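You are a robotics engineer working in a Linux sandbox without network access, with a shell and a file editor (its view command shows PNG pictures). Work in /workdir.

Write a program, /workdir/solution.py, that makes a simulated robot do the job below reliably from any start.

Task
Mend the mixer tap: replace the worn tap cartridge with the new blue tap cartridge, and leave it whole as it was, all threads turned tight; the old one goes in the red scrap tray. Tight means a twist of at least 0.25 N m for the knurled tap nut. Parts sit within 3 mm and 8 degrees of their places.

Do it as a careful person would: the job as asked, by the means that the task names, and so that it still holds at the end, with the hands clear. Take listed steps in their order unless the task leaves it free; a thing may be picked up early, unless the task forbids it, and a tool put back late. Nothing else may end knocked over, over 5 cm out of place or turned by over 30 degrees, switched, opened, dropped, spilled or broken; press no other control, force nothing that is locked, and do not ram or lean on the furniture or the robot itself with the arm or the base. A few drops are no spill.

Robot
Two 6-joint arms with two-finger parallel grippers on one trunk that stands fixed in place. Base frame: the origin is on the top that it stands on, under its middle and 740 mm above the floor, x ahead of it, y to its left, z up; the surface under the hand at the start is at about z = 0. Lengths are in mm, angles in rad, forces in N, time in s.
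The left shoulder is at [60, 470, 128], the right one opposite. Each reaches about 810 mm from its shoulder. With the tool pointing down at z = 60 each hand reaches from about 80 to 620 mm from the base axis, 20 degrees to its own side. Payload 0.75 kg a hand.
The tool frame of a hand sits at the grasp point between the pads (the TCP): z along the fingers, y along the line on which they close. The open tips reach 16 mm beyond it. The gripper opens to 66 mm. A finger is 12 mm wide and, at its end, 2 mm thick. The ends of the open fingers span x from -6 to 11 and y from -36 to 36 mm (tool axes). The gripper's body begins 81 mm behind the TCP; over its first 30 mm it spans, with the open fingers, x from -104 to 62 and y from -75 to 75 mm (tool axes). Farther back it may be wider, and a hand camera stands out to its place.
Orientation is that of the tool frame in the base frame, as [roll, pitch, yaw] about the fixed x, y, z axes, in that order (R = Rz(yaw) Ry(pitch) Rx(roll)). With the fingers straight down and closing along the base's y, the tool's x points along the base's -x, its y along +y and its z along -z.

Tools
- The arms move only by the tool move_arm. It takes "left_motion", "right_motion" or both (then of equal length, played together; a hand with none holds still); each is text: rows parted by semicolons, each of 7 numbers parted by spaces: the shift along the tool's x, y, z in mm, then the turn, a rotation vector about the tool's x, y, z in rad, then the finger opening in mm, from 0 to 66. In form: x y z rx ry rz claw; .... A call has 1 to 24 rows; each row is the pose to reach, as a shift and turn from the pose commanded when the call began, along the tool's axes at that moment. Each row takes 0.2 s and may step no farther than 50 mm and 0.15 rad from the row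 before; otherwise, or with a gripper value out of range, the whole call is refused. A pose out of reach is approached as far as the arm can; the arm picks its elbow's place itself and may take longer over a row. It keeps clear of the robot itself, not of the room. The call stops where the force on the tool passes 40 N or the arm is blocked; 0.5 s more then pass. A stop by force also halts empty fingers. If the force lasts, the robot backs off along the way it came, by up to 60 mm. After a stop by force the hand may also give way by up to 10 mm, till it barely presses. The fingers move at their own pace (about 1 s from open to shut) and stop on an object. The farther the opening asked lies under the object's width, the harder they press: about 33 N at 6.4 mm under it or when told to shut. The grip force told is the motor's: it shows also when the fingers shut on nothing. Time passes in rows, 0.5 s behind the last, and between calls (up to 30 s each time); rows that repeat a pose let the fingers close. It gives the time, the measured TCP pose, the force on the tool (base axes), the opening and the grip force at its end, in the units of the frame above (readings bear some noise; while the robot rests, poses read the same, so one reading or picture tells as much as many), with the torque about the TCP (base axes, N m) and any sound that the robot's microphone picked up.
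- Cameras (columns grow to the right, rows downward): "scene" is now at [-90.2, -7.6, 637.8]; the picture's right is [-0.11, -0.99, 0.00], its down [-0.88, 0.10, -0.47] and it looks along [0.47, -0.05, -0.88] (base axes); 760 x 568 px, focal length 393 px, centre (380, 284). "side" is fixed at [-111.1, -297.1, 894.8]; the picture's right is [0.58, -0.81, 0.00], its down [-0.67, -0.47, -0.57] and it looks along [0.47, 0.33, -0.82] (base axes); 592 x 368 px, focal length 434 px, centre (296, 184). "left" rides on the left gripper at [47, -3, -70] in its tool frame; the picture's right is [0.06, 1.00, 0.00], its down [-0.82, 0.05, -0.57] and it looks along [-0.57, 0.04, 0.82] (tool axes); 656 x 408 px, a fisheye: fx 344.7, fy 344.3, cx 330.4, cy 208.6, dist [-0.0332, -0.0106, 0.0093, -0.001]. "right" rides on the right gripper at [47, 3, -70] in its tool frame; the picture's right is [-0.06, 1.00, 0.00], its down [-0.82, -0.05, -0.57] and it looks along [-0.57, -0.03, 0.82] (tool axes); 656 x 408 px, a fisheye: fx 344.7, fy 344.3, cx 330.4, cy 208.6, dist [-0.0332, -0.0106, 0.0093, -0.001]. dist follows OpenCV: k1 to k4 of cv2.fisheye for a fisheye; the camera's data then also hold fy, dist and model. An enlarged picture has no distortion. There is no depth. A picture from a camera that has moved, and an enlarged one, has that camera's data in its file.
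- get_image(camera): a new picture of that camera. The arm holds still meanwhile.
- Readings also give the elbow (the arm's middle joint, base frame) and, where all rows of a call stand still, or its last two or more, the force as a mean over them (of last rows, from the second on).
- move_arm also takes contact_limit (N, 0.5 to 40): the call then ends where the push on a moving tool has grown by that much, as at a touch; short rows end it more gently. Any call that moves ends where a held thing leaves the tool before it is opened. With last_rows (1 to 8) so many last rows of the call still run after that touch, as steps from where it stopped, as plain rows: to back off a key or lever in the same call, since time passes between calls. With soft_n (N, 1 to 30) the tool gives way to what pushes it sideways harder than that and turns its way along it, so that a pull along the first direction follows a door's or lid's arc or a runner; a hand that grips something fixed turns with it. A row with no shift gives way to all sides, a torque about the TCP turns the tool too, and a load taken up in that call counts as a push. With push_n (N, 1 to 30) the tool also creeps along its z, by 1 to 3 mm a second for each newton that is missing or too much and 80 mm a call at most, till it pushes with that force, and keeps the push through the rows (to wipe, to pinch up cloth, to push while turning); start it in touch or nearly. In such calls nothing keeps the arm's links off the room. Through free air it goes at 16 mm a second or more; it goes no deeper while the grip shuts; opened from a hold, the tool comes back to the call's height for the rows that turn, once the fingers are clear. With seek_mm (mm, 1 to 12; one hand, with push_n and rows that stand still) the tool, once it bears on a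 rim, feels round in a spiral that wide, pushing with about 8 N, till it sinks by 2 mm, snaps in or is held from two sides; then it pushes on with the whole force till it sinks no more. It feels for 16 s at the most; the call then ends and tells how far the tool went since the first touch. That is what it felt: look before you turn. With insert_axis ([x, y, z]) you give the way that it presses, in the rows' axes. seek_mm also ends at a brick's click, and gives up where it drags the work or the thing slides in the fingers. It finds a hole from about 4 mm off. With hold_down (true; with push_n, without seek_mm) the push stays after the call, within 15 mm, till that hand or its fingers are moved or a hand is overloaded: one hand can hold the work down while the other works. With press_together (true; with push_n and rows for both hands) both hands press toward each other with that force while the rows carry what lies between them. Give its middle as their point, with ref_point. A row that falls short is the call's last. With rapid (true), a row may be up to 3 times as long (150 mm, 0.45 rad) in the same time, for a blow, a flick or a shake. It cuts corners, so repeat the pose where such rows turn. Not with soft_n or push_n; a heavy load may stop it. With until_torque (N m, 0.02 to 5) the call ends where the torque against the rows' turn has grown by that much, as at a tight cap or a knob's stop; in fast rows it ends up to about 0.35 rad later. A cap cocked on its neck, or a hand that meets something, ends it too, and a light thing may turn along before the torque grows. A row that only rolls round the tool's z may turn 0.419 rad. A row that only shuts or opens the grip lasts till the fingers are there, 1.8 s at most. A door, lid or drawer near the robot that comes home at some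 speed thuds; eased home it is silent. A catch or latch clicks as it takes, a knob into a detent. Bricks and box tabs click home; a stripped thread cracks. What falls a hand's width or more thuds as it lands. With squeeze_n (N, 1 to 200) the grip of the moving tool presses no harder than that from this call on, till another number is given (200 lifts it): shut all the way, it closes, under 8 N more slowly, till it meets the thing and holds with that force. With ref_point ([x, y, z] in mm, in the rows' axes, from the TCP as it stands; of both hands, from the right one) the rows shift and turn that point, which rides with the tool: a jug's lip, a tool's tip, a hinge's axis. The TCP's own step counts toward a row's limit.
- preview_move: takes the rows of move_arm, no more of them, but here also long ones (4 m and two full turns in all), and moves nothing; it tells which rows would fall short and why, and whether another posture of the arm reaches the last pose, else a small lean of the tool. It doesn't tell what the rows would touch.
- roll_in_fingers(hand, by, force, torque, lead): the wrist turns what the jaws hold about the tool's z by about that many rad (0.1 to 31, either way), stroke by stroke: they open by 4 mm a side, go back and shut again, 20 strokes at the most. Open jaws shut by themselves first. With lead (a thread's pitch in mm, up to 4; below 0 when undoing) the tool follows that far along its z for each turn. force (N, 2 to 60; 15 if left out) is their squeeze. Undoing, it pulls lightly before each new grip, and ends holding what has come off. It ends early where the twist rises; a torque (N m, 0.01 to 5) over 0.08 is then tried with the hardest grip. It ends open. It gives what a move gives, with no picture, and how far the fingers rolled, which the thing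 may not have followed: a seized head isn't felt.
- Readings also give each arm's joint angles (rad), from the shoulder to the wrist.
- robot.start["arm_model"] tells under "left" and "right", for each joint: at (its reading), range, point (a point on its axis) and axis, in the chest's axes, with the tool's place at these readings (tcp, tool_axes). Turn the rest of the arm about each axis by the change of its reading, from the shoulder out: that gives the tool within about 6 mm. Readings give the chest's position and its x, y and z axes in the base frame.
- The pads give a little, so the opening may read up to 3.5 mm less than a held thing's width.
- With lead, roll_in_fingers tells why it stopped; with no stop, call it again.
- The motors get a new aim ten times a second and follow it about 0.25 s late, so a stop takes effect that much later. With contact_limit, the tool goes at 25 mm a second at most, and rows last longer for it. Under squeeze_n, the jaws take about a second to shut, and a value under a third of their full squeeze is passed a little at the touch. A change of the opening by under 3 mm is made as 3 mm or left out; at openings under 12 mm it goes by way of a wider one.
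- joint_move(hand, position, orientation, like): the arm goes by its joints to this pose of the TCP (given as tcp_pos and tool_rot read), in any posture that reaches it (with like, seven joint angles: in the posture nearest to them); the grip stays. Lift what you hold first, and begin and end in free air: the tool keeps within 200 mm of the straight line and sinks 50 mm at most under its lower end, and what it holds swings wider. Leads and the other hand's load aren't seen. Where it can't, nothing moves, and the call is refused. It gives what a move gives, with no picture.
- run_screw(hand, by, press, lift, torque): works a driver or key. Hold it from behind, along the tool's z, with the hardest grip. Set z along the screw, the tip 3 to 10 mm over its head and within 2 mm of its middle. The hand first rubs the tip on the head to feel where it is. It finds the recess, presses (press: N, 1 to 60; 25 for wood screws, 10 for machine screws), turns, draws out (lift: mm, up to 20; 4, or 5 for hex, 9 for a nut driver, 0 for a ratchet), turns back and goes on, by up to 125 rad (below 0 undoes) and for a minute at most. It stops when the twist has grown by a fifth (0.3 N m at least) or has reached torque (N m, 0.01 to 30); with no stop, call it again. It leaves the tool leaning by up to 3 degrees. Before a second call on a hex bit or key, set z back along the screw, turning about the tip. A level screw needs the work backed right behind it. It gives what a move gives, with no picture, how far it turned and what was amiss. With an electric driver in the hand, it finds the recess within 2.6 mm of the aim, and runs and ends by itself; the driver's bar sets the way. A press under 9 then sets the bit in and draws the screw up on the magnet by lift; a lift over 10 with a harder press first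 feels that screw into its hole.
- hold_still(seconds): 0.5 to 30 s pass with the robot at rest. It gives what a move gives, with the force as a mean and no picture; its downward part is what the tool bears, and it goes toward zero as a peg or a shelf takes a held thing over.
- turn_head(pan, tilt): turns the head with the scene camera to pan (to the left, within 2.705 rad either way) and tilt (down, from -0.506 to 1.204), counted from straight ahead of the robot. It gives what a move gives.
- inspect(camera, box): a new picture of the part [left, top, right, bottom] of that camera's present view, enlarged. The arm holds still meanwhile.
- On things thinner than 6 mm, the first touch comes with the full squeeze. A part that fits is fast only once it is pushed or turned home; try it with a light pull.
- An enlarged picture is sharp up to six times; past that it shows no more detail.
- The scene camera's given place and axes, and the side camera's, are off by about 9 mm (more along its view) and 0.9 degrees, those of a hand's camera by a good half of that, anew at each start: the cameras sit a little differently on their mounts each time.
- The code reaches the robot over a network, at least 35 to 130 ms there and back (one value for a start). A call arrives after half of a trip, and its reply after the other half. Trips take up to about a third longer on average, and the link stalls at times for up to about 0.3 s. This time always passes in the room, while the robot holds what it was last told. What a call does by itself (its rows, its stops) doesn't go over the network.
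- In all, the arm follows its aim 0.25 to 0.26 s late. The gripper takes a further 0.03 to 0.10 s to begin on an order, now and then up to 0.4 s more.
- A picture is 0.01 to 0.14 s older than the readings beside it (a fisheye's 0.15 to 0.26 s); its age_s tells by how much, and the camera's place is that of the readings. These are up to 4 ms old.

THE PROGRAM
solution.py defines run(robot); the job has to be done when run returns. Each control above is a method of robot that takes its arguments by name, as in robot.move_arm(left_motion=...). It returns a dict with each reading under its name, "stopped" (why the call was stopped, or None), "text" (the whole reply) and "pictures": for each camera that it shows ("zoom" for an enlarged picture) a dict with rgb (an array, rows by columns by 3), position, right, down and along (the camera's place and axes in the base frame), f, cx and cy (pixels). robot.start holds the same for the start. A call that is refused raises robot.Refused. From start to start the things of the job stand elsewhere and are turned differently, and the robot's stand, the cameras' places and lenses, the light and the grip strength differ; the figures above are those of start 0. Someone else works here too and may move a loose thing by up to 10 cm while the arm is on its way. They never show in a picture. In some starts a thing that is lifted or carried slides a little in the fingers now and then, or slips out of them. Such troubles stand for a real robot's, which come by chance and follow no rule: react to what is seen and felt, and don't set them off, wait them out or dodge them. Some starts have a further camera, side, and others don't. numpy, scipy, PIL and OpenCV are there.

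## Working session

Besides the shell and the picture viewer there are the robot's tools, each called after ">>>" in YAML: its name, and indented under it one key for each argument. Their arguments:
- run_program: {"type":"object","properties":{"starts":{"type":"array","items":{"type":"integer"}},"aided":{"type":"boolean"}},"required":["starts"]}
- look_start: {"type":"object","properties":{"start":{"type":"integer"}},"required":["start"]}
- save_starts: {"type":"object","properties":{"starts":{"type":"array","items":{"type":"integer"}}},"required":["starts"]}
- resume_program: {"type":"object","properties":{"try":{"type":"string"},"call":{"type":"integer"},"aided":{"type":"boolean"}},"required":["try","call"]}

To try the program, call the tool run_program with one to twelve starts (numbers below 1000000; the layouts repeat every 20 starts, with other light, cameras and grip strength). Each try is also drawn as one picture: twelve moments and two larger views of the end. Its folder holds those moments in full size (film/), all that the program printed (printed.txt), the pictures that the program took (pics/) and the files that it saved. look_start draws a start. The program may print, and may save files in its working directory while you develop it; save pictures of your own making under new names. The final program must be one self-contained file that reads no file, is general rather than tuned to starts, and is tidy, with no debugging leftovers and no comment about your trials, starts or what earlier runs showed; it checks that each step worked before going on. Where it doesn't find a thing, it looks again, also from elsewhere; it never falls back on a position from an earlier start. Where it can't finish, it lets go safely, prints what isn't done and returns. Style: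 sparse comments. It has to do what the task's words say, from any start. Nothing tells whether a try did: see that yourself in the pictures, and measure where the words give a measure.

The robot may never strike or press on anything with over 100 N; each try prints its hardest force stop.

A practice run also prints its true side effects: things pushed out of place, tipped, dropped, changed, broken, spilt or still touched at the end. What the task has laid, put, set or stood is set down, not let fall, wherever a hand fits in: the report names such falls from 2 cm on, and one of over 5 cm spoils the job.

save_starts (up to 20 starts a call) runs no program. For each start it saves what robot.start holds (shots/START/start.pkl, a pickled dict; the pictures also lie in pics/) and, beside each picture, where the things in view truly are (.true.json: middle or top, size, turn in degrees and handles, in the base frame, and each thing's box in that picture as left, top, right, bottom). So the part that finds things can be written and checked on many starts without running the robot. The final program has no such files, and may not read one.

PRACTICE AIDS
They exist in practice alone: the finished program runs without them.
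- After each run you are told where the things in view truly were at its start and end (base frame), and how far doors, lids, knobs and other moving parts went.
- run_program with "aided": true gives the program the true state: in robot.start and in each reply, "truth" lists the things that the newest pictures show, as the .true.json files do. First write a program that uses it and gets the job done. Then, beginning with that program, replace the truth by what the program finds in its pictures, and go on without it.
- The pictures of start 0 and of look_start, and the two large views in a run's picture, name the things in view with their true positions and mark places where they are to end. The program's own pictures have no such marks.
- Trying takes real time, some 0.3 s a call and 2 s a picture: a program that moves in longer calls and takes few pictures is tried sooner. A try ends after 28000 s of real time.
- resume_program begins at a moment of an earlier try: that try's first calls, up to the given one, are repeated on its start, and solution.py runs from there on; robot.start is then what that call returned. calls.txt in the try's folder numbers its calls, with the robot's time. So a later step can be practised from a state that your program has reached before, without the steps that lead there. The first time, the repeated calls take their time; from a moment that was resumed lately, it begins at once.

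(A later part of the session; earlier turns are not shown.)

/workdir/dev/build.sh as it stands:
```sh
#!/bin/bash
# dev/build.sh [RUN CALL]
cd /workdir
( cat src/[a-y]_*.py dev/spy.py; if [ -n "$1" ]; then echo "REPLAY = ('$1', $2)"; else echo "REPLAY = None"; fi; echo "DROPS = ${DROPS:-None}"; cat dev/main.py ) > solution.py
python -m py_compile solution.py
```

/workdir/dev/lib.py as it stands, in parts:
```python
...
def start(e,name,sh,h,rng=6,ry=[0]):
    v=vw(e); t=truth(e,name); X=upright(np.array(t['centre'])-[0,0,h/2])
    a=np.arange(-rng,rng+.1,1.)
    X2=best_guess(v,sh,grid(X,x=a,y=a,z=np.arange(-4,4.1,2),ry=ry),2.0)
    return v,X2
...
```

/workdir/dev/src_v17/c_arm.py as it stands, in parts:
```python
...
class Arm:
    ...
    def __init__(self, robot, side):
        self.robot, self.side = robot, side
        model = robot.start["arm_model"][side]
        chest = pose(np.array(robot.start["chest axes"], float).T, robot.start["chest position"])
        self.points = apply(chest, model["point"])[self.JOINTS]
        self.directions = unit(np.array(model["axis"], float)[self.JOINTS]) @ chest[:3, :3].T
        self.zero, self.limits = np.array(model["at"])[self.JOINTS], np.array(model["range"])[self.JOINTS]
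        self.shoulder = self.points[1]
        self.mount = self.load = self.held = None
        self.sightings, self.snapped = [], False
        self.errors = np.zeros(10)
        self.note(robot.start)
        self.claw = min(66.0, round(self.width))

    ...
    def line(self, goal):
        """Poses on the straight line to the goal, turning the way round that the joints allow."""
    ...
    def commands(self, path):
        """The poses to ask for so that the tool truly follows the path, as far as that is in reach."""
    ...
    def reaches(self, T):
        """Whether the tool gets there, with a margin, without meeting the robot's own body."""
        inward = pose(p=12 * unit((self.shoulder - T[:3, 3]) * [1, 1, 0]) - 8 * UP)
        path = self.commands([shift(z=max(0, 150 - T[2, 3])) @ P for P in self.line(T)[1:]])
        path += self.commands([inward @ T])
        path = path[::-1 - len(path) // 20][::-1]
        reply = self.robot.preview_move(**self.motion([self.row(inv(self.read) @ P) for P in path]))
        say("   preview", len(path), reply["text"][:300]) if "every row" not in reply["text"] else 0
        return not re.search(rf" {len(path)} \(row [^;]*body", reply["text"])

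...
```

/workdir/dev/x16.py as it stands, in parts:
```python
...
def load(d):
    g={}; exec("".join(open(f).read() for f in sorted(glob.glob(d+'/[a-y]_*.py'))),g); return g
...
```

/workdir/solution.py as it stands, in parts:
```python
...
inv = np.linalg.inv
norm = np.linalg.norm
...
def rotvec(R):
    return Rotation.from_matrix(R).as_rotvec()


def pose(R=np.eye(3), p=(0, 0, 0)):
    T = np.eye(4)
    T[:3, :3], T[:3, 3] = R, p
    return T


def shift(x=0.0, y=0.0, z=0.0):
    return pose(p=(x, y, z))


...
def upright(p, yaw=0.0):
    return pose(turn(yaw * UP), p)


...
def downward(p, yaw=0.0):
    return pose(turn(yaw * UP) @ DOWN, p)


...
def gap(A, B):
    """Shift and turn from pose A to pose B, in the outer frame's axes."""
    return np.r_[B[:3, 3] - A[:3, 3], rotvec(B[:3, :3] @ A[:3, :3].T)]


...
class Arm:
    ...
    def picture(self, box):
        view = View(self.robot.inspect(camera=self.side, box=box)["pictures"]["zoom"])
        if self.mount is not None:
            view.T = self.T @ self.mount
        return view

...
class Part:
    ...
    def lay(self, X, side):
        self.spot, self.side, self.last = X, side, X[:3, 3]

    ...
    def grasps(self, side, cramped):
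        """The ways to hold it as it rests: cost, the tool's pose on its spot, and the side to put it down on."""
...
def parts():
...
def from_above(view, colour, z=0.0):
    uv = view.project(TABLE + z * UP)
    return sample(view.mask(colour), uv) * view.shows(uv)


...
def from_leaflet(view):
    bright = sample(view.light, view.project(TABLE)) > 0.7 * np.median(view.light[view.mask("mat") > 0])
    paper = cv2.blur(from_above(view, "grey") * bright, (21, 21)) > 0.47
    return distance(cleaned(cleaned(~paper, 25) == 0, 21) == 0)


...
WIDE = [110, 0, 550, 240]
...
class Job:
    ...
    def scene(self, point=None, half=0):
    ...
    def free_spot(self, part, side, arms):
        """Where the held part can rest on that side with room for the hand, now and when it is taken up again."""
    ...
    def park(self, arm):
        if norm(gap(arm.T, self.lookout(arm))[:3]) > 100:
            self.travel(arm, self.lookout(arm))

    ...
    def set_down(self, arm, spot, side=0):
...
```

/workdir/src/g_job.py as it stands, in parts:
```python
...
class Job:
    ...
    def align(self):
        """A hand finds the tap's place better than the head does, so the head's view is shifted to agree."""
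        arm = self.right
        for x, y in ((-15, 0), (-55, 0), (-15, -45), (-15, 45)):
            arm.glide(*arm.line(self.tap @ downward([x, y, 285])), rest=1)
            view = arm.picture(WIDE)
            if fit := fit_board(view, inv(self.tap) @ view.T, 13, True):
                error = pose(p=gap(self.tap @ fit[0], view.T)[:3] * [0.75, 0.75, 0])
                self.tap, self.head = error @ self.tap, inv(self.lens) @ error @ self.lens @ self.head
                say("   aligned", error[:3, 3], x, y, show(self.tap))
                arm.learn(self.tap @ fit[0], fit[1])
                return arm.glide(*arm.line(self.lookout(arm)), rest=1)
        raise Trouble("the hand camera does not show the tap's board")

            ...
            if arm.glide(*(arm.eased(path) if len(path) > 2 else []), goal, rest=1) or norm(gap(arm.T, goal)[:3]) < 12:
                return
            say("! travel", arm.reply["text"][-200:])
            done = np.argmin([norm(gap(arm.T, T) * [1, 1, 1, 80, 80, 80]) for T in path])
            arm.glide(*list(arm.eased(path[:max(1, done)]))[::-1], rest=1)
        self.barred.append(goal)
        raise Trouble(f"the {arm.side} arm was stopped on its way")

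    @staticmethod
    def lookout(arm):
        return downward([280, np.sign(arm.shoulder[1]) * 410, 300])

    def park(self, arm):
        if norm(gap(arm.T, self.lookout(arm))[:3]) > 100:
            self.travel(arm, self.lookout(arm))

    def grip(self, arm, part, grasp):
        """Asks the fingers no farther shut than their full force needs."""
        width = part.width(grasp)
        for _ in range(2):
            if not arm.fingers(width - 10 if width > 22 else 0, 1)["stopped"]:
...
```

```bash
cd /workdir && for s in 425 465 385; do echo == $s; sed -n '/PUT ON blue/,/PUT ON nut/p' runs/067_start$s/log.txt | sed -n '/   down/,$p' | grep -v " pic " | grep -v "0.00 0.00" | cut -c1-180 | head -$([ $s = 425 ] && echo 62 || echo 16); done
```

```text
== 425
   down [-15.9 -149.4 -1.7 | 0.4 -0.9 0.2] TRUE c=-22 -142 40 foot=0 yaw=91 tilt=3
  #258 t=319.0 r 2 [ 0.   0.   0.   0.   0.   0.  45.6]  p=[-7.6, -148.5, 37.3] w=45.8 g=0.0 F=[-0.2, 1.0, 2.7] T=[-0.05, 0.07, 0.09] 
  #259 t=321.4 r 9 [  5.53  -0.04 -72.87   0.01   0.01   0.01  45.6 ]  p=[15.8, -179.6, 92.8] w=45.8 g=0.1 F=[-0.6, 0.4, -4.4] T=[0.13, -0.06, -0.13] 
   grasp right [0.0 0.0 0.0 | 0.0 0.0 0.0] 0 0 30
  #262 t=324.7 r 11 [ 57.19   9.71 -18.77   0.33  -0.2   -0.73  30.  ]  p=[4.2, -141.9, 144.1] w=29.6 g=0.1 F=[0.0, -4.8, -1.9] T=[0.19, 0.05, -0.08] 
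   on table blue cartridge [-19.5 -149.9 -0.8 | -0.2 0.5 0.4] 0.91 TRUE c=-23 -140 40 foot=0 yaw=89 tilt=0
lug [0.04 0.96 0.02 0.03]
  #264 t=326.2 r 2 [ 0.  0.  0.  0.  0.  0. 30.]  p=[4.2, -141.6, 144.3] w=29.6 g=0.1 F=[0.0, -4.7, -1.5] T=[0.14, 0.01, -0.11] 
  #265 t=328.3 r 7 [  2.36   0.14 -39.78   0.     0.    -0.01  30.  ]  p=[15.2, -143.5, 175.7] w=29.6 g=0.0 F=[-0.7, 0.1, -3.7] T=[0.19, 0.0, -0.07] 
   grasp right [0.0 0.0 0.0 | 0.0 0.0 0.0] 0 0 30
  #268 t=332.3 r 16 [23.11 16.88 52.76  0.55 -0.01 -1.48 30.  ]  p=[-18.1, -122.7, 145.5] w=29.6 g=0.0 F=[1.6, -6.0, -2.2] T=[0.32, 0.13, -0.19] right hand out of reach, approached
  #269 t=333.1 r 1 [-1.71  6.19  9.73  0.03  0.03 -0.11 30.  ]  p=[-18.1, -122.7, 145.6] w=29.6 g=0.0 F=[1.7, -6.3, -0.9] T=[0.26, 0.11, -0.18] right hand out of reach, approached 
   on table blue cartridge [-20.4 -149.9 -1.1 | 0.0 0.1 88.9] 0.88 TRUE c=-23 -140 40 foot=0 yaw=89 tilt=0
lug [0.96 0.03 0.03 0.03]
  #271 t=334.4 r 5 [10.23  2.19 36.36 -0.01 -0.31 -0.08 30.  ]  p=[-18.0, -122.3, 145.5] w=29.6 g=0.0 F=[1.1, -0.8, 0.3] T=[-0.14, 0.12, -0.11] right hand out of reach, approached 
  #272 t=335.4 r 2 [ 0.  0.  0.  0.  0.  0. 30.]  p=[-18.0, -122.3, 145.4] w=29.6 g=0.1 F=[1.4, -2.5, 1.0] T=[-0.09, 0.1, -0.13] 
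  #273 t=337.5 r 7 [  0.5    2.   -39.99   0.     0.    -0.01  30.  ]  p=[-20.4, -112.1, 183.0] w=29.6 g=0.0 F=[1.3, -5.8, -3.1] T=[0.15, 0.03, -0.04] 
  #274 t=341.8 r 18 [ 269.49 -334.34  -46.25   -0.26   -0.32    1.45   30.  ]  p=[271.5, -408.5, 294.8] w=29.6 g=0.0 F=[-2.8, -0.5, -3.8] T=[0.04, -0.17, 0.01] 
  #275 t=342.9 r turn_head  {'pan': -0.25, 'tilt': 1.1} p=[271.6, -408.5, 295.0] w=29.6 g=0.1 F=[-2.8, -0.7, -2.6] T=[0.05, -0.13, 0.01] 
  #276 t=344.0 r hold_still  {'seconds': 0.5} p=[271.7, -408.5, 295.2] w=29.6 g=0.0 F=[-2.4, 0.4, -4.6] T=[0.06, -0.11, 0.02] 
search blue cartridge [ -28.03 -134.47   20.  ] 0.02 0.85 0.12 [-24.1 -141.4 0.0 | 0.0 0.0 90.3] TRUE c=-23 -140 40 foot=0 yaw=89 tilt=0
  #279 t=349.2 r turn_head  {'pan': -0.25, 'tilt': 1.1} p=[272.0, -408.2, 295.9] w=29.6 g=0.1 F=[-2.1, 0.0, -2.0] T=[0.07, -0.05, 0.01] 
  #280 t=350.3 r hold_still  {'seconds': 0.5} p=[272.0, -408.2, 296.0] w=29.6 g=0.1 F=[-1.5, -0.2, -1.9] T=[0.05, -0.06, -0.01] 
   grasp right [0.0 0.0 0.0 | 0.0 0.0 90.0] 0 0 30
  #284 t=355.5 r 18 [227.04 152.69 124.45   0.3    0.11  -2.02  30.  ]  p=[55.8, -234.8, 185.0] w=29.6 g=0.1 F=[-0.1, -2.9, -1.9] T=[-0.1, 0.02, -0.05] 
  #285 t=358.3 r 11 [-132.     64.56   27.63    0.21    0.08   -1.07   30.  ]  p=[-45.6, -142.8, 126.3] w=29.6 g=0.0 F=[2.0, -5.0, -0.3] T=[-0.19, -0.01, -0.06] 
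  #286 t=359.1 r 1 [-3.36 -2.18 -7.49  0.02 -0.02 -0.01 30.  ]  p=[-50.3, -139.8, 127.7] w=29.6 g=0.0 F=[0.4, -0.8, -2.1] T=[-0.09, -0.1, -0.03] 
   on table blue cartridge [-18.9 -154.0 -3.6 | 0.0 1.0 89.2] 0.77 TRUE c=-23 -140 40 foot=0 yaw=89 tilt=0
lug [0.94 0.04 0.02 0.02]
  #288 t=361.3 r 5 [18.02  5.7  22.49 -0.01 -0.37  0.03 30.  ]  p=[-30.3, -143.3, 115.1] w=29.6 g=0.1 F=[-2.2, 5.3, -0.4] T=[-0.12, -0.07, 0.06] 
  #289 t=362.4 r 1 [ 4.68  4.04  9.92 -0.01  0.01  0.01 30.  ]  p=[-26.4, -148.8, 104.4] w=29.6 g=0.0 F=[-0.6, 5.5, -1.4] T=[0.08, 0.0, -0.01] 
  #290 t=363.2 r 1 [-0.15 -0.77  3.35 -0.    0.01 -0.   30.  ]  p=[-25.1, -148.8, 104.0] w=29.6 g=0.1 F=[-0.7, 0.5, 1.2] T=[-0.15, -0.01, -0.01] 
  #291 t=364.1 r 1 [-1.29 -0.6   5.03 -0.    0.   -0.   30.  ]  p=[-27.6, -147.2, 102.8] w=29.6 g=0.1 F=[-0.2, -1.1, 2.7] T=[-0.13, 0.01, 0.0] 
  #292 t=364.9 r 1 [ 1.4   0.73  4.72 -0.01  0.01 -0.   30.  ]  p=[-26.8, -148.1, 98.4] w=29.6 g=0.1 F=[-0.6, 0.6, 3.0] T=[-0.18, 0.01, -0.02] 
   on table blue cartridge [-19.3 -153.3 -4.0 | 1.2 1.7 87.3] 0.78 TRUE c=-23 -140 40 foot=0 yaw=89 tilt=0
  #294 t=366.3 r 2 [ 2.21 -2.38 15.65 -0.01 -0.02  0.04 30.  ]  p=[-25.8, -146.4, 82.2] w=29.6 g=0.0 F=[-1.0, 1.2, 2.9] T=[-0.13, -0.09, 0.04] 
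  #295 t=367.2 r 1 [ 1.15 -0.28  6.52  0.   -0.    0.01 30.  ]  p=[-25.0, -146.4, 75.1] w=29.6 g=0.2 F=[-0.2, 0.9, 3.3] T=[-0.19, -0.09, 0.05] 
  #296 t=368.0 r 1 [ 0.24  0.13  3.49 -0.    0.   -0.   30.  ]  p=[-24.8, -146.6, 71.6] w=29.6 g=0.1 F=[0.3, 0.3, 2.4] T=[-0.16, -0.09, 0.05] 
  #297 t=368.9 r 1 [-0.05  0.07  2.02 -0.    0.   -0.   30.  ]  p=[-25.0, -146.6, 69.6] w=29.6 g=0.0 F=[0.3, 1.3, 2.6] T=[-0.13, -0.06, 0.03] 
   on table blue cartridge [-19.0 -152.4 -3.6 | 1.5 1.8 87.4] 0.81 TRUE c=-23 -140 40 foot=0 yaw=89 tilt=0
  #299 t=370.1 r 1 [ 0.6  -1.06  0.5  -0.   -0.   -0.   30.  ]  p=[-24.8, -147.0, 66.8] w=29.6 g=0.0 F=[0.9, -4.0, -0.1] T=[0.15, 0.07, -0.05] 
  #300 t=370.9 r 1 [ 0.27 -1.37 -0.04  0.01 -0.   -0.   30.  ]  p=[-24.1, -145.8, 66.7] w=29.6 g=0.1 F=[-0.3, 1.1, 0.2] T=[-0.18, -0.03, -0.01] 
  #301 t=372.3 r 2 [0. 0. 0. 0. 0. 0. 0.]  p=[-23.3, -145.8, 66.8] w=7.0 g=33.6 F=[0.1, -1.7, 3.0] T=[0.02, -0.04, 0.0] 
  #302 t=374.2 r 6 [ -2.53   1.6  -29.89  -0.    -0.    -0.     0.  ]  p=[-23.7, -149.6, 87.5] w=7.0 g=32.6 F=[0.2, -0.5, -4.3] T=[0.15, 0.08, -0.04] 
   in hand blue cartridge [1.1 -0.1 2.8 | -0.3 -0.0 -90.6] 0.66 at [-266.9 -4.4 17.7 | 1.5 3.3 86.2] TRUE c=-271 6 61 foot=20 yaw=87 tilt=2 [0.66]
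   spot [136.0 -92.0 0.0 | 0.0 0.0 0.5] 223.28897693959254
  #306 t=379.6 r 19 [145.17 -83.88 -19.18   0.07  -0.05   1.5    0.  ]  p=[132.8, -84.8, 104.6] w=7.0 g=33.0 F=[0.4, 0.8, 2.6] T=[-0.15, 0.01, -0.01] 
   in hand blue cartridge [1.1 -0.0 2.9 | -0.3 -0.1 -90.9] 0.68 at [-114.0 66.5 35.0 | 0.7 -1.7 -0.3] TRUE c=-117 70 76 foot=36 yaw=1 tilt=1 [0.68]
  #308 t=381.0 r 2 [ 4.9  -2.29 14.99  0.01  0.03 -0.    0.  ]  p=[134.6, -88.3, 88.7] w=7.0 g=32.7 F=[-0.4, -0.4, 1.1] T=[-0.07, 0.04, -0.01] 
  #309 t=381.8 r 1 [ 1.17  0.26  6.38  0.    0.   -0.    0.  ]  p=[134.4, -89.2, 82.7] w=7.0 g=33.2 F=[0.1, 2.0, 1.1] T=[-0.19, 0.09, -0.02] 
  #310 t=382.7 r 1 [ 0.27  0.25  4.39  0.    0.   -0.    0.  ]  p=[133.8, -90.3, 77.5] w=7.0 g=33.1 F=[-0.3, 0.6, 2.0] T=[-0.17, 0.04, -0.04] 
  #311 t=383.5 r 1 [-0.84 -0.27  2.18 -0.   -0.    0.01  0.  ]  p=[134.0, -89.8, 75.6] w=7.0 g=32.8 F=[-0.4, 0.0, 2.4] T=[-0.19, 0.03, 0.02] 
  #312 t=385.1 r 5 [0. 0. 0. 0. 0. 0. 0.] {'push_n': 4, 'insert_axis': array([ 0.01, -0.06,  1.  ])} p=[134.2, -88.9, 68.0] w=7.0 g=32.9 F=[0.4, 0.1, 8.3] T=[-0.24, 0.07, 0.01] 
  #313 t=386.8 r 5 [0. 0. 0. 0. 0. 0. 0.] {'push_n': 4, 'insert_axis': array([ 0.01, -0.06,  1.  ])} p=[134.2, -88.9, 68.0] w=7.0 g=32.6 F=[0.8, 0.1, 5.0] T=[0.01, -0.04, -0.01] 
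   down [136.5 -91.2 -1.3 | -0.3 -0.2 0.4] TRUE c=133 -84 40 foot=0 yaw=1 tilt=1
  #314 t=388.2 r 2 [ 0.  0.  0.  0.  0.  0. 30.]  p=[134.2, -89.1, 67.7] w=30.0 g=0.0 F=[0.8, 1.5, 2.0] T=[-0.17, 0.04, 0.02] 
  #315 t=390.2 r 7 [ -0.84   2.95 -48.43  -0.    -0.    -0.01  30.  ]  p=[131.7, -91.8, 102.1] w=30.0 g=0.1 F=[0.1, -0.5, -3.3] T=[0.2, -0.03, -0.01] 
   grasp right [0.0 0.0 0.0 | 0.0 0.0 0.0] 0 0 30
  #318 t=394.8 r 17 [ -4.87 -24.35 -38.08  -0.3    0.24   1.56  30.  ]  p=[157.5, -88.6, 149.0] w=30.0 g=0.0 F=[-3.2, -5.7, -1.8] T=[0.12, -0.13, -0.07] 
  #319 t=395.6 r 1 [-4.7   0.18  9.19  0.02  0.01  0.01 30.  ]  p=[157.7, -88.2, 139.8] w=30.0 g=0.1 F=[-2.2, -5.1, -1.3] T=[0.06, -0.12, 0.04] 
   on table blue cartridge [135.6 -89.4 1.2 | -0.2 0.1 1.0] 0.89 TRUE c=134 -85 40 foot=0 yaw=1 tilt=0
lug [0.94 0.03 0.02 0.03]
== 465
   down [-8.8 -158.2 -2.1 | 0.4 -0.2 0.1] TRUE c=-14 -151 40 foot=0 yaw=90 tilt=2
  #254 t=296.3 r 2 [ 0.  0.  0.  0.  0.  0. 46.]  p=[0.1, -155.8, 39.0] w=45.9 g=0.0 F=[-1.4, 1.4, 1.2] T=[0.04, -0.05, -0.06] 
  #255 t=298.6 r 9 [  5.31  -1.62 -72.3    0.01   0.01  -0.01  46.  ]  p=[23.7, -186.9, 92.5] w=45.9 g=0.0 F=[-1.1, -0.1, -4.3] T=[0.13, -0.06, -0.11] 
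   grasp right [0.0 0.0 0.0 | 0.0 0.0 0.0] 0 0 30
  #258 t=301.7 r 11 [ 56.47   7.26 -20.49   0.31  -0.21  -0.7   30.  ]  p=[10.7, -153.2, 145.6] w=29.7 g=0.1 F=[-0.9, -4.6, -1.8] T=[0.13, 0.0, -0.06] 
   on table blue cartridge [-12.7 -157.9 -0.9 | 0.4 0.5 -2.1] 0.82 TRUE c=-15 -151 40 foot=0 yaw=89 tilt=0
lug [0.04 0.96 0.02 0.03]
  #260 t=303.1 r 2 [ 0.  0.  0.  0.  0.  0. 30.]  p=[10.7, -153.0, 145.9] w=29.7 g=0.0 F=[-0.3, -3.1, -1.8] T=[0.12, 0.04, -0.06] 
  #261 t=305.1 r 7 [  2.64   0.1  -39.68  -0.     0.    -0.01  30.  ]  p=[22.5, -153.6, 177.1] w=29.7 g=0.0 F=[-0.2, 1.3, -3.3] T=[0.13, -0.01, -0.04] 
   grasp right [0.0 0.0 0.0 | 0.0 0.0 0.0] 0 0 30
  #264 t=309.1 r 16 [21.95 17.42 53.14  0.54 -0.01 -1.43 30.  ]  p=[-11.9, -132.6, 144.0] w=29.7 g=0.1 F=[2.0, -6.4, -1.5] T=[0.4, 0.13, -0.19] 
  #265 t=309.9 r 1 [-1.27  4.94  7.13  0.    0.02 -0.04 30.  ]  p=[-11.9, -132.6, 144.1] w=29.7 g=0.2 F=[1.9, -7.1, -1.5] T=[0.32, 0.13, -0.22] right hand out of reach, approached 
   on table blue cartridge [-12.3 -157.8 -1.0 | -0.2 0.3 88.3] 0.76 TRUE c=-15 -151 40 foot=0 yaw=89 tilt=0
lug [0.96 0.03 0.03 0.03]
  #267 t=311.8 r 5 [10.16  1.41 34.43 -0.01 -0.32 -0.04 30.  ]  p=[-20.5, -150.6, 112.0] w=29.7 g=0.2 F=[-1.9, 5.5, 1.3] T=[-0.16, 0.01, 0.02] 
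  #268 t=312.7 r 1 [ 2.15 -3.25  3.71  0.   -0.02  0.03 30.  ]  p=[-18.4, -153.2, 108.6] w=29.7 g=0.0 F=[-0.6, 5.5, 0.1] T=[-0.12, 0.03, 0.01] 
== 385
   down [292.0 -606.0 -0.6 | 0.3 0.0 0.4] TRUE c=277 -612 40 foot=0 yaw=90 tilt=1
  #251 t=294.8 r 2 [ 0.   0.   0.   0.   0.   0.  45.6]  p=[289.1, -609.9, 39.1] w=45.8 g=0.0 F=[0.1, 0.0, 2.0] T=[0.04, 0.07, -0.01] 
  #252 t=297.2 r 9 [  2.07   4.95 -72.96  -0.    -0.    -0.02  45.6 ]  p=[311.5, -634.0, 93.4] w=45.8 g=0.0 F=[-0.7, 1.1, -2.8] T=[-0.05, -0.14, -0.04] 
   grasp right [0.0 0.0 0.0 | 0.0 0.0 0.0] 0 0 30
  #255 t=300.2 r 11 [ 47.51  13.24 -17.98   0.34  -0.21  -0.73  30.  ]  p=[304.7, -607.6, 137.6] w=29.6 g=0.0 F=[4.2, -2.1, 0.2] T=[0.07, 0.02, -0.02] 
  #256 t=301.0 r 1 [ 0.83  3.12  2.45 -0.    0.   -0.01 30.  ]  p=[304.1, -604.9, 136.0] w=29.6 g=0.0 F=[5.2, -3.5, 0.6] T=[0.05, 0.17, 0.02] 
   on table blue cartridge [291.9 -605.9 0.6 | -0.1 -0.5 1.6] 0.61 TRUE c=277 -612 40 foot=0 yaw=90 tilt=0
lug [0.03 0.96 0.03 0.03]
  #258 t=302.4 r 2 [ 0.  0.  0.  0.  0.  0. 30.]  p=[304.0, -604.8, 135.9] w=29.6 g=0.1 F=[4.4, -3.4, 0.6] T=[0.07, 0.11, -0.01] 
  #259 t=304.3 r 7 [ -0.64   2.47 -40.04   0.     0.    -0.01  30.  ]  p=[314.1, -603.8, 170.9] w=29.6 g=0.0 F=[-1.1, 0.6, -3.8] T=[-0.09, -0.15, 0.02] 
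   grasp right [0.0 0.0 0.0 | 0.0 0.0 0.0] 0 0 30
  #262 t=309.2 r 20 [24.14 17.32 50.3   0.53 -0.01 -1.49 30.  ]  p=[280.6, -580.5, 139.9] w=29.6 g=0.1 F=[1.2, -0.1, 2.9] T=[0.09, 0.15, -0.08] 
  #263 t=310.0 r 1 [-1.59  3.93  7.36 -0.02 -0.    0.01 30.  ]  p=[276.4, -580.9, 132.3] w=29.6 g=0.0 F=[-0.4, 0.8, 2.7] T=[0.07, 0.15, -0.05] 
   on table blue cartridge [290.0 -605.9 -1.8 | -0.1 -0.6 90.4] 0.62 TRUE c=277 -612 40 foot=0 yaw=90 tilt=0
lug [0.96 0.03 0.03 0.03]
  #265 t=312.0 r 5 [15.6  -5.43 22.95  0.   -0.36  0.02 30.  ]  p=[277.7, -600.6, 110.8] w=29.6 g=0.1 F=[-3.5, 2.1, -1.9] T=[-0.15, -0.1, 0.02] 
```

```bash
cd /workdir && cat > dev/stub365.py <<'EOF'

np.set_printoptions(precision=1, suppress=True, linewidth=200)
def say(*a): print(*[str(x)[:230] for x in a])
def show(T): return str(T[:3, 3]) + str(np.degrees(rotvec(T[:3, :3])))
class Wrap:
    def __init__(s, r):
        import pickle
        s.r = r; s.Refused = r.Refused
        s.start = dict(r.start); s.start.setdefault("arm_model", pickle.load(open("/workdir/shots/5/start.pkl", "rb"))["arm_model"])
    def true(s, *a): return ""
    def __getattr__(s, n): return getattr(s.r, n)
def run(robot):
    job = Job(Wrap(robot)); arm = job.right
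    job.tap = upright([250, -150, 0]); job.tray = upright([220, 180, 0]); job.stack = []
    v = job.scene(); job.leaflet = from_leaflet(v); job.bare = from_above(v, "mat") > 0.5
    for p, xy in zip(job.parts[1:5], ((141, -13), (69, -151), (214, -296), (95, -219))): p.lay(upright([*xy, 0]), 0)
    arm.mount = inv(arm.read) @ arm.picture(WIDE).T
    part = job.new
    opts = [g for c, g, _ in part.grasps(0, False) if g[2, 3] < 55]
    X = upright([127, -115, 30], np.radians(-133))
    g = min(opts, key=lambda g: norm(gap(X @ g, arm.T)[3:]))
    say("grasp", show(g), gap(X @ g, arm.T))
    job.hold, arm.load, arm.held, arm.claw = inv(g), part, arm.width, 21
    if NOCHECK: arm.reaches = lambda T: True
    for _ in range(4):
        try:
            spot = job.free_spot(part, 0, (arm, arm))
            job.set_down(arm, spot, 0)
            break
        except Trouble as e: say("TROUBLE", e)
    job.park(arm)
EOF
ls shots | head -30 | tr '\n' ' '; (cat src/[a-y]_*.py; echo "NOCHECK=False"; cat dev/stub365.py) > solution.py
```

```text
0 1 10 11 12 13 14 15 16 17 18 19 2 200 201 202 203 204 205 206 207 208 209 210 211 212 213 214 215 216 
```

>>> resume_program:
  try: "064_start365"
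  call: 315

```text
start 365: the program ran to its end; ended at 452 s after 24 calls; force stops 0; side effects: none; picture: runs/068_start365/film.png
truly, at the start (base frame, mm): blue tap cartridge middle [127.0, -115.0, 40.0], turned 137.0 degrees; chrome dome middle [250.0, -150.0, 131.0], turned -90.0 degrees; mixer lever middle [215.0, -150.0, 178.0], turned -90.0 degrees; red scrap tray top [220.0, 180.0, 4.0], turned -90.0 degrees; mixer tap leaflet middle [474.0, -280.0, 133.0], turned -100.0 degrees; red scrap tray middle [220.0, 180.0, 13.0], turned -90.0 degrees
truly, at the end (base frame, mm): blue tap cartridge middle [-43.0, -241.0, 40.0], turned -81.0 degrees; knurled tap nut middle [141.0, -13.0, 14.0], turned -157.0 degrees; hot limit ring middle [69.0, -151.0, 5.0], turned -89.0 degrees; chrome dome middle [214.0, -296.0, 31.0], turned -89.0 degrees; mixer lever middle [60.0, -219.0, 7.0], turned -89.0 degrees; worn tap cartridge middle [213.0, 197.0, 44.0], turned -90.0 degrees; red scrap tray top [220.0, 180.0, 4.0], turned -90.0 degrees; mixer tap leaflet middle [474.0, -280.0, 133.0], turned -100.0 degrees; red scrap tray middle [220.0, 180.0, 13.0], turned -90.0 degrees
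grasp [-5.4 -5.4 37.8][-150.3  -62.2  -42.4] [-4.1 17.6 -9.1 -0.   0.  -0.1]
   preview 8 right hand would fall short: row 3, 4, 5, 6, 7, 8 (row 3: the arm would meet the robot's body; short by 20.0 mm and 0.297 rad; another posture of the arm reaches the last pose)
! barred [ -16. -144.    0.][0. 0. 0.]
   preview 10 right hand would fall short: row 3, 4, 5, 6, 7, 8, 9, 10 (row 3: the arm would meet the robot's body; short by 14.0 mm and 0.14 rad; another posture of the arm reaches the last pose)
! barred [ -56. -192.    0.][0. 0. 0.]
   preview 10 right hand would fall short: row 3, 4, 5, 6, 7, 8, 9, 10 (row 3: the arm would meet the robot's body; short by 12.0 mm and 0.14 rad; another posture of the arm reaches the last pose)
! barred [ -72. -120.    0.][0. 0. 0.]
   preview 12 right hand would fall short: row 3, 4, 5, 6, 7, 8, 9, 10, 11, 12 (row 3: the arm would meet the robot's body; short by 6.0 mm and 0.052 rad; another posture of the arm reaches the last pose)
! barred [ -88. -244.    0.][0. 0. 0.]
   preview 13 right hand would fall short: row 7, 8, 9, 10, 11, 12, 13 (row 7: the arm would meet the robot's body; short by 6.0 mm and 0.035 rad; another posture of the arm reaches the last pose)
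! barred [ 100. -696.    0.][0. 0. 0.]
   spot [ -28. -260.    0.][0. 0. 0.] 430.68278336882327
   in hand blue cartridge [15.7 -0.  36.7][-36.9 -15.3 130.8] 0.38 at [-276.6 -107.2   27.4][ 1.2 -0.2 -0. ]  [0.25, 0.2, 0.18]
   down [ -28.6 -257.9   -7.2][0.1 0.4 0.1]
```

```bash
cd /workdir && grep -n "lookout" src/*.py dev/spy.py dev/main.py && python - <<'EOF'
import re
p='src/g_job.py'
s=open(p).read()
a="""    @staticmethod
    def lookout(arm):
        return downward([280, np.sign(arm.shoulder[1]) * 410, 300])

"""
assert a in s
s=s.replace(a,"").replace("self.lookout(arm)","arm.lookout")
open(p,'w').write(s)
p='src/c_arm.py'
s=open(p).read()
def rep(a,b):
    global s
    assert s.count(a)==1,(s.count(a),a)
    s=s.replace(a,b)
rep("""        self.shoulder = self.points[1]
""","""        self.shoulder = self.points[1]
        self.lookout = downward([280, np.sign(self.shoulder[1]) * 410, 300])
""")
rep("""        path = self.commands([shift(z=max(0, 150 - T[2, 3])) @ P for P in self.line(T)[1:]])
        path += self.commands([inward @ T])
""","""        turns, above = self.line(T), shift(z=max(0, 150 - T[2, 3])) @ T
        places = np.linspace(self.lookout[:3, 3], above[:3, 3], len(turns))
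        path = self.commands([pose(P[:3, :3], p) for P, p in zip(turns, places)] + [inward @ T])
""")
open(p,'w').write(s)
EOF
(cat src/[a-y]_*.py; echo "NOCHECK=False"; cat dev/stub365.py) > solution.py
```

```text
src/g_job.py:93:                return arm.glide(*arm.line(self.lookout(arm)), rest=1)
src/g_job.py:348:                T[:3, 3] += detour * np.sin(phase) * gap(T, self.lookout(arm))[:3]
src/g_job.py:367:    def lookout(arm):
src/g_job.py:371:        if norm(gap(arm.T, self.lookout(arm))[:3]) > 100:
src/g_job.py:372:            self.travel(arm, self.lookout(arm))
src/g_job.py:717:                arm.glide(*arm.line(self.lookout(arm) @ spin(yaw)), rest=1)
```

>>> resume_program:
  try: "064_start365"
  call: 315

```text
start 365: the program ran to its end; ended at 452 s after 19 calls; force stops 0; side effects: none; picture: runs/069_start365/film.png
truly, at the start (base frame, mm): blue tap cartridge middle [127.0, -115.0, 40.0], turned 137.0 degrees; chrome dome middle [250.0, -150.0, 131.0], turned -90.0 degrees; mixer lever middle [215.0, -150.0, 178.0], turned -90.0 degrees; red scrap tray top [220.0, 180.0, 4.0], turned -90.0 degrees; mixer tap leaflet middle [474.0, -280.0, 133.0], turned -100.0 degrees; red scrap tray middle [220.0, 180.0, 13.0], turned -90.0 degrees
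truly, at the end (base frame, mm): blue tap cartridge middle [-30.0, -125.0, 40.0], turned -83.0 degrees; knurled tap nut middle [141.0, -13.0, 14.0], turned -157.0 degrees; hot limit ring middle [69.0, -151.0, 5.0], turned -89.0 degrees; chrome dome middle [214.0, -296.0, 31.0], turned -89.0 degrees; mixer lever middle [60.0, -219.0, 7.0], turned -89.0 degrees; worn tap cartridge middle [213.0, 197.0, 44.0], turned -90.0 degrees; red scrap tray top [220.0, 180.0, 4.0], turned -90.0 degrees; mixer tap leaflet middle [474.0, -280.0, 133.0], turned -100.0 degrees; red scrap tray middle [220.0, 180.0, 13.0], turned -90.0 degrees
grasp [-5.4 -5.4 37.8][-150.3  -62.2  -42.4] [-4.1 17.6 -9.1 -0.   0.  -0.1]
   spot [ -16. -144.    0.][0. 0. 0.] 275.6405963406552
! travel  0.07 rad)
right joints allow a turn about the tool's z of: [3.491, 0.0]
chest position: [0.2, 0.0, 128.1]
chest axes: [[1.0, 0.0, 0.0], [0.0, 1.0, 0.0], [0.0, 0.0, 1.0]]
head pan, tilt: [-0.251, 1.1]
   in hand blue cartridge [15.7  0.  36.7][-36.9 -15.3 130.8] 0.38 at [-263.5   10.2   24.6][ 0.7 -0.  -0.6]  [0.24, 0.2, 0.15]
   down [ -16.8 -142.    -8.1][ 0.3 -0.1  0. ]
```

```bash
cd /workdir && DROPS=None dev/build.sh && cp -r src dev/src_v18a
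```

```text
(no output)
```

>>> run_program:
  starts: [372,373,374,375,376,377,378,379,380,381,382,383]
  aided: true

```text
start 372: the program ran to its end; ended at 559 s after 480 calls; force stops 0; side effects: none; picture: runs/070_start372/film.png
truly, at the start (base frame, mm): blue tap cartridge middle [252.0, -271.0, 40.0], turned 23.0 degrees; chrome dome middle [250.0, -50.0, 131.0], turned -90.0 degrees; mixer lever middle [216.0, -50.0, 178.0], turned -90.0 degrees; red scrap tray top [220.0, 280.0, 4.0], turned -90.0 degrees; mixer tap leaflet middle [521.0, 1.0, 133.0], turned -101.0 degrees; red scrap tray middle [220.0, 280.0, 13.0], turned -90.0 degrees
truly, at the end (base frame, mm): blue tap cartridge middle [248.0, -49.0, 140.0], turned -89.0 degrees; chrome dome middle [250.0, -50.0, 131.0], turned -90.0 degrees; mixer lever middle [216.0, -50.0, 178.0], turned -90.0 degrees; worn tap cartridge middle [211.0, 296.0, 44.0], turned -89.0 degrees; red scrap tray top [220.0, 280.0, 4.0], turned -90.0 degrees; red scrap tray middle [220.0, 280.0, 13.0], turned -90.0 degrees
The tap is mended and the worn cartridge is in the tray.
calls 480

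start 373: the program ran to its end; ended at 549 s after 466 calls; force stops 0; side effects: none; picture: runs/070_start373/film.png
truly, at the start (base frame, mm): blue tap cartridge middle [237.0, -238.0, 40.0], turned 34.0 degrees; chrome dome middle [200.0, -100.0, 131.0], turned -90.0 degrees; mixer lever middle [166.0, -100.0, 178.0], turned -90.0 degrees; red scrap tray top [170.0, 230.0, 4.0], turned -90.0 degrees; mixer tap leaflet middle [440.0, 20.0, 133.0], turned -96.0 degrees; red scrap tray middle [170.0, 230.0, 13.0], turned -90.0 degrees
truly, at the end (base frame, mm): blue tap cartridge middle [198.0, -100.0, 140.0], turned -89.0 degrees; chrome dome middle [200.0, -99.0, 131.0], turned -89.0 degrees; mixer lever middle [166.0, -100.0, 178.0], turned -90.0 degrees; worn tap cartridge middle [160.0, 243.0, 44.0], turned -90.0 degrees; red scrap tray top [170.0, 230.0, 4.0], turned -90.0 degrees; red scrap tray middle [170.0, 230.0, 13.0], turned -90.0 degrees
The tap is mended and the worn cartridge is in the tray.
calls 466

start 374: the program ran to its end; ended at 595 s after 502 calls; force stops 0; side effects: none; picture: runs/070_start374/film.png
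truly, at the start (base frame, mm): blue tap cartridge middle [196.0, -172.0, 40.0], turned 154.0 degrees; chrome dome middle [350.0, -150.0, 131.0], turned -90.0 degrees; mixer lever middle [316.0, -150.0, 178.0], turned -90.0 degrees; red scrap tray top [320.0, 180.0, 4.0], turned -90.0 degrees; mixer tap leaflet middle [571.0, -245.0, 133.0], turned -88.0 degrees; red scrap tray middle [320.0, 180.0, 13.0], turned -90.0 degrees
truly, at the end (base frame, mm): blue tap cartridge middle [348.0, -149.0, 140.0], turned -89.0 degrees; chrome dome middle [350.0, -151.0, 131.0], turned -89.0 degrees; mixer lever middle [316.0, -150.0, 178.0], turned -90.0 degrees; worn tap cartridge middle [305.0, 189.0, 44.0], turned -90.0 degrees; red scrap tray top [320.0, 180.0, 4.0], turned -90.0 degrees; red scrap tray middle [320.0, 180.0, 13.0], turned -90.0 degrees; mixer tap leaflet middle [571.0, -245.0, 133.0], turned -88.0 degrees
The tap is mended and the worn cartridge is in the tray.
calls 502

start 375: the program ran to its end; ended at 590 s after 483 calls; force stops 0; side effects: none; picture: runs/070_start375/film.png
truly, at the start (base frame, mm): blue tap cartridge middle [188.0, -230.0, 40.0], turned 60.0 degrees; chrome dome middle [200.0, -100.0, 131.0], turned -90.0 degrees; mixer lever middle [166.0, -100.0, 178.0], turned -90.0 degrees; red scrap tray top [170.0, 230.0, 4.0], turned -90.0 degrees; mixer tap leaflet middle [466.0, -139.0, 133.0], turned -98.0 degrees; red scrap tray middle [170.0, 230.0, 13.0], turned -90.0 degrees
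truly, at the end (base frame, mm): blue tap cartridge middle [198.0, -100.0, 140.0], turned -90.0 degrees; chrome dome middle [200.0, -101.0, 131.0], turned -90.0 degrees; mixer lever middle [166.0, -100.0, 178.0], turned -90.0 degrees; worn tap cartridge middle [152.0, 244.0, 44.0], turned -89.0 degrees; red scrap tray top [170.0, 230.0, 4.0], turned -90.0 degrees; red scrap tray middle [170.0, 230.0, 13.0], turned -90.0 degrees; mixer tap leaflet middle [466.0, -139.0, 133.0], turned -98.0 degrees
The tap is mended and the worn cartridge is in the tray.
calls 483

start 376: the program ran to its end; ended at 669 s after 552 calls; force stops 0; side effects: none; picture: runs/070_start376/film.png
truly, at the start (base frame, mm): blue tap cartridge middle [110.0, -289.0, 40.0], turned -81.0 degrees; chrome dome middle [250.0, -50.0, 131.0], turned -90.0 degrees; mixer lever middle [216.0, -50.0, 178.0], turned -90.0 degrees; red scrap tray top [220.0, 280.0, 4.0], turned -90.0 degrees; mixer tap leaflet middle [470.0, -55.0, 133.0], turned -108.0 degrees; red scrap tray middle [220.0, 280.0, 13.0], turned -90.0 degrees
truly, at the end (base frame, mm): blue tap cartridge middle [248.0, -50.0, 140.0], turned -90.0 degrees; chrome dome middle [249.0, -50.0, 131.0], turned -91.0 degrees; mixer lever middle [216.0, -50.0, 178.0], turned -90.0 degrees; worn tap cartridge middle [211.0, 284.0, 44.0], turned -89.0 degrees; red scrap tray top [220.0, 280.0, 4.0], turned -90.0 degrees; red scrap tray middle [220.0, 280.0, 13.0], turned -90.0 degrees
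The tap is mended and the worn cartridge is in the tray.
calls 552

start 377: the program ran to its end; ended at 575 s after 467 calls; force stops 0; side effects: none; picture: runs/070_start377/film.png
truly, at the start (base frame, mm): blue tap cartridge middle [221.0, -261.0, 40.0], turned -63.0 degrees; chrome dome middle [250.0, -50.0, 131.0], turned -90.0 degrees; mixer lever middle [215.0, -50.0, 178.0], turned -90.0 degrees; red scrap tray top [220.0, 280.0, 4.0], turned -90.0 degrees; mixer tap leaflet middle [483.0, -85.0, 133.0], turned -70.0 degrees; red scrap tray middle [220.0, 280.0, 13.0], turned -90.0 degrees
truly, at the end (base frame, mm): blue tap cartridge middle [248.0, -50.0, 140.0], turned -88.0 degrees; chrome dome middle [249.0, -51.0, 131.0], turned -90.0 degrees; mixer lever middle [216.0, -50.0, 178.0], turned -90.0 degrees; worn tap cartridge middle [210.0, 280.0, 44.0], turned -89.0 degrees; red scrap tray top [220.0, 280.0, 4.0], turned -90.0 degrees; red scrap tray middle [220.0, 280.0, 13.0], turned -90.0 degrees; mixer tap leaflet middle [483.0, -85.0, 133.0], turned -70.0 degrees
The tap is mended and the worn cartridge is in the tray.
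calls 467

start 378: the program ran to its end; ended at 635 s after 559 calls; force stops 1, the hardest at 40 N; side effects: none; picture: runs/070_start378/film.png
truly, at the start (base frame, mm): blue tap cartridge middle [243.0, -249.0, 40.0], turned 22.0 degrees; chrome dome middle [250.0, -50.0, 131.0], turned -90.0 degrees; mixer lever middle [215.0, -50.0, 178.0], turned -90.0 degrees; red scrap tray top [220.0, 280.0, 4.0], turned -90.0 degrees; mixer tap leaflet middle [548.0, -74.0, 133.0], turned -87.0 degrees; red scrap tray middle [220.0, 280.0, 13.0], turned -90.0 degrees
truly, at the end (base frame, mm): blue tap cartridge middle [248.0, -50.0, 140.0], turned -89.0 degrees; chrome dome middle [250.0, -49.0, 131.0], turned -90.0 degrees; mixer lever middle [216.0, -50.0, 178.0], turned -89.0 degrees; worn tap cartridge middle [210.0, 292.0, 44.0], turned -90.0 degrees; red scrap tray top [220.0, 280.0, 4.0], turned -90.0 degrees; red scrap tray middle [220.0, 280.0, 13.0], turned -90.0 degrees
The tap is mended and the worn cartridge is in the tray.
calls 559

start 379: the program ran to its end; ended at 590 s after 484 calls; force stops 0; side effects: none; picture: runs/070_start379/film.png
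truly, at the start (base frame, mm): blue tap cartridge middle [186.0, -234.0, 40.0], turned 33.0 degrees; chrome dome middle [250.0, -50.0, 131.0], turned -90.0 degrees; mixer lever middle [216.0, -50.0, 178.0], turned -90.0 degrees; red scrap tray top [220.0, 280.0, 4.0], turned -90.0 degrees; mixer tap leaflet middle [503.0, -92.0, 133.0], turned -84.0 degrees; red scrap tray middle [220.0, 280.0, 13.0], turned -90.0 degrees
truly, at the end (base frame, mm): blue tap cartridge middle [248.0, -50.0, 140.0], turned -89.0 degrees; chrome dome middle [250.0, -50.0, 131.0], turned -90.0 degrees; mixer lever middle [216.0, -50.0, 178.0], turned -90.0 degrees; worn tap cartridge middle [213.0, 294.0, 44.0], turned -91.0 degrees; red scrap tray top [220.0, 280.0, 4.0], turned -90.0 degrees; red scrap tray middle [220.0, 280.0, 13.0], turned -90.0 degrees; mixer tap leaflet middle [503.0, -92.0, 133.0], turned -84.0 degrees
The tap is mended and the worn cartridge is in the tray.
calls 484

start 380: the program ran to its end; ended at 567 s after 486 calls; force stops 0; side effects: none; picture: runs/070_start380/film.png
truly, at the start (base frame, mm): blue tap cartridge middle [213.0, -172.0, 40.0], turned -172.0 degrees; chrome dome middle [350.0, -150.0, 131.0], turned -90.0 degrees; mixer lever middle [316.0, -150.0, 178.0], turned -90.0 degrees; red scrap tray top [320.0, 180.0, 4.0], turned -90.0 degrees; red scrap tray middle [320.0, 180.0, 13.0], turned -90.0 degrees
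truly, at the end (base frame, mm): blue tap cartridge middle [348.0, -150.0, 140.0], turned -89.0 degrees; chrome dome middle [351.0, -150.0, 131.0], turned -90.0 degrees; mixer lever middle [316.0, -150.0, 178.0], turned -90.0 degrees; worn tap cartridge middle [307.0, 187.0, 44.0], turned -90.0 degrees; red scrap tray top [320.0, 180.0, 4.0], turned -90.0 degrees; red scrap tray middle [320.0, 180.0, 13.0], turned -90.0 degrees
The tap is mended and the worn cartridge is in the tray.
calls 486

start 381: the program ran to its end; ended at 554 s after 462 calls; force stops 0; side effects: none; picture: runs/070_start381/film.png
truly, at the start (base frame, mm): blue tap cartridge middle [260.0, -246.0, 40.0], turned 42.0 degrees; chrome dome middle [300.0, -100.0, 131.0], turned -90.0 degrees; mixer lever middle [266.0, -100.0, 178.0], turned -90.0 degrees; red scrap tray top [270.0, 230.0, 4.0], turned -90.0 degrees; red scrap tray middle [270.0, 230.0, 13.0], turned -90.0 degrees; mixer tap leaflet middle [497.0, 7.0, 133.0], turned -94.0 degrees
truly, at the end (base frame, mm): blue tap cartridge middle [298.0, -100.0, 140.0], turned -89.0 degrees; chrome dome middle [300.0, -100.0, 131.0], turned -89.0 degrees; mixer lever middle [266.0, -100.0, 178.0], turned -90.0 degrees; worn tap cartridge middle [259.0, 233.0, 44.0], turned -90.0 degrees; red scrap tray top [270.0, 230.0, 4.0], turned -90.0 degrees; red scrap tray middle [270.0, 230.0, 13.0], turned -90.0 degrees
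The tap is mended and the worn cartridge is in the tray.
calls 462

start 382: the program ran to its end; ended at 569 s after 473 calls; force stops 0; side effects: none; picture: runs/070_start382/film.png
truly, at the start (base frame, mm): blue tap cartridge middle [174.0, -222.0, 40.0], turned 169.0 degrees; chrome dome middle [200.0, -100.0, 131.0], turned -90.0 degrees; mixer lever middle [166.0, -100.0, 178.0], turned -90.0 degrees; red scrap tray top [170.0, 230.0, 4.0], turned -90.0 degrees; mixer tap leaflet middle [433.0, -46.0, 133.0], turned -93.0 degrees; red scrap tray middle [170.0, 230.0, 13.0], turned -90.0 degrees
truly, at the end (base frame, mm): blue tap cartridge middle [198.0, -100.0, 140.0], turned -90.0 degrees; chrome dome middle [199.0, -100.0, 131.0], turned -90.0 degrees; mixer lever middle [166.0, -100.0, 178.0], turned -90.0 degrees; worn tap cartridge middle [158.0, 248.0, 44.0], turned -90.0 degrees; red scrap tray top [170.0, 230.0, 4.0], turned -90.0 degrees; red scrap tray middle [170.0, 230.0, 13.0], turned -90.0 degrees
The tap is mended and the worn cartridge is in the tray.
calls 473

start 383: the program ran to its end; ended at 582 s after 471 calls; force stops 0; side effects: none; picture: runs/070_start383/film.png
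truly, at the start (base frame, mm): blue tap cartridge middle [104.0, -254.0, 40.0], turned -64.0 degrees; chrome dome middle [250.0, -50.0, 131.0], turned -90.0 degrees; mixer lever middle [215.0, -50.0, 178.0], turned -90.0 degrees; red scrap tray top [220.0, 280.0, 4.0], turned -90.0 degrees; mixer tap leaflet middle [470.0, -128.0, 133.0], turned -103.0 degrees; red scrap tray middle [220.0, 280.0, 13.0], turned -90.0 degrees
truly, at the end (base frame, mm): blue tap cartridge middle [248.0, -50.0, 140.0], turned -90.0 degrees; chrome dome middle [250.0, -50.0, 131.0], turned -90.0 degrees; mixer lever middle [216.0, -50.0, 178.0], turned -90.0 degrees; worn tap cartridge middle [212.0, 298.0, 44.0], turned -90.0 degrees; red scrap tray top [220.0, 280.0, 4.0], turned -90.0 degrees; red scrap tray middle [220.0, 280.0, 13.0], turned -90.0 degrees; mixer tap leaflet middle [470.0, -128.0, 133.0], turned -103.0 degrees
The tap is mended and the worn cartridge is in the tray.
calls 471
```

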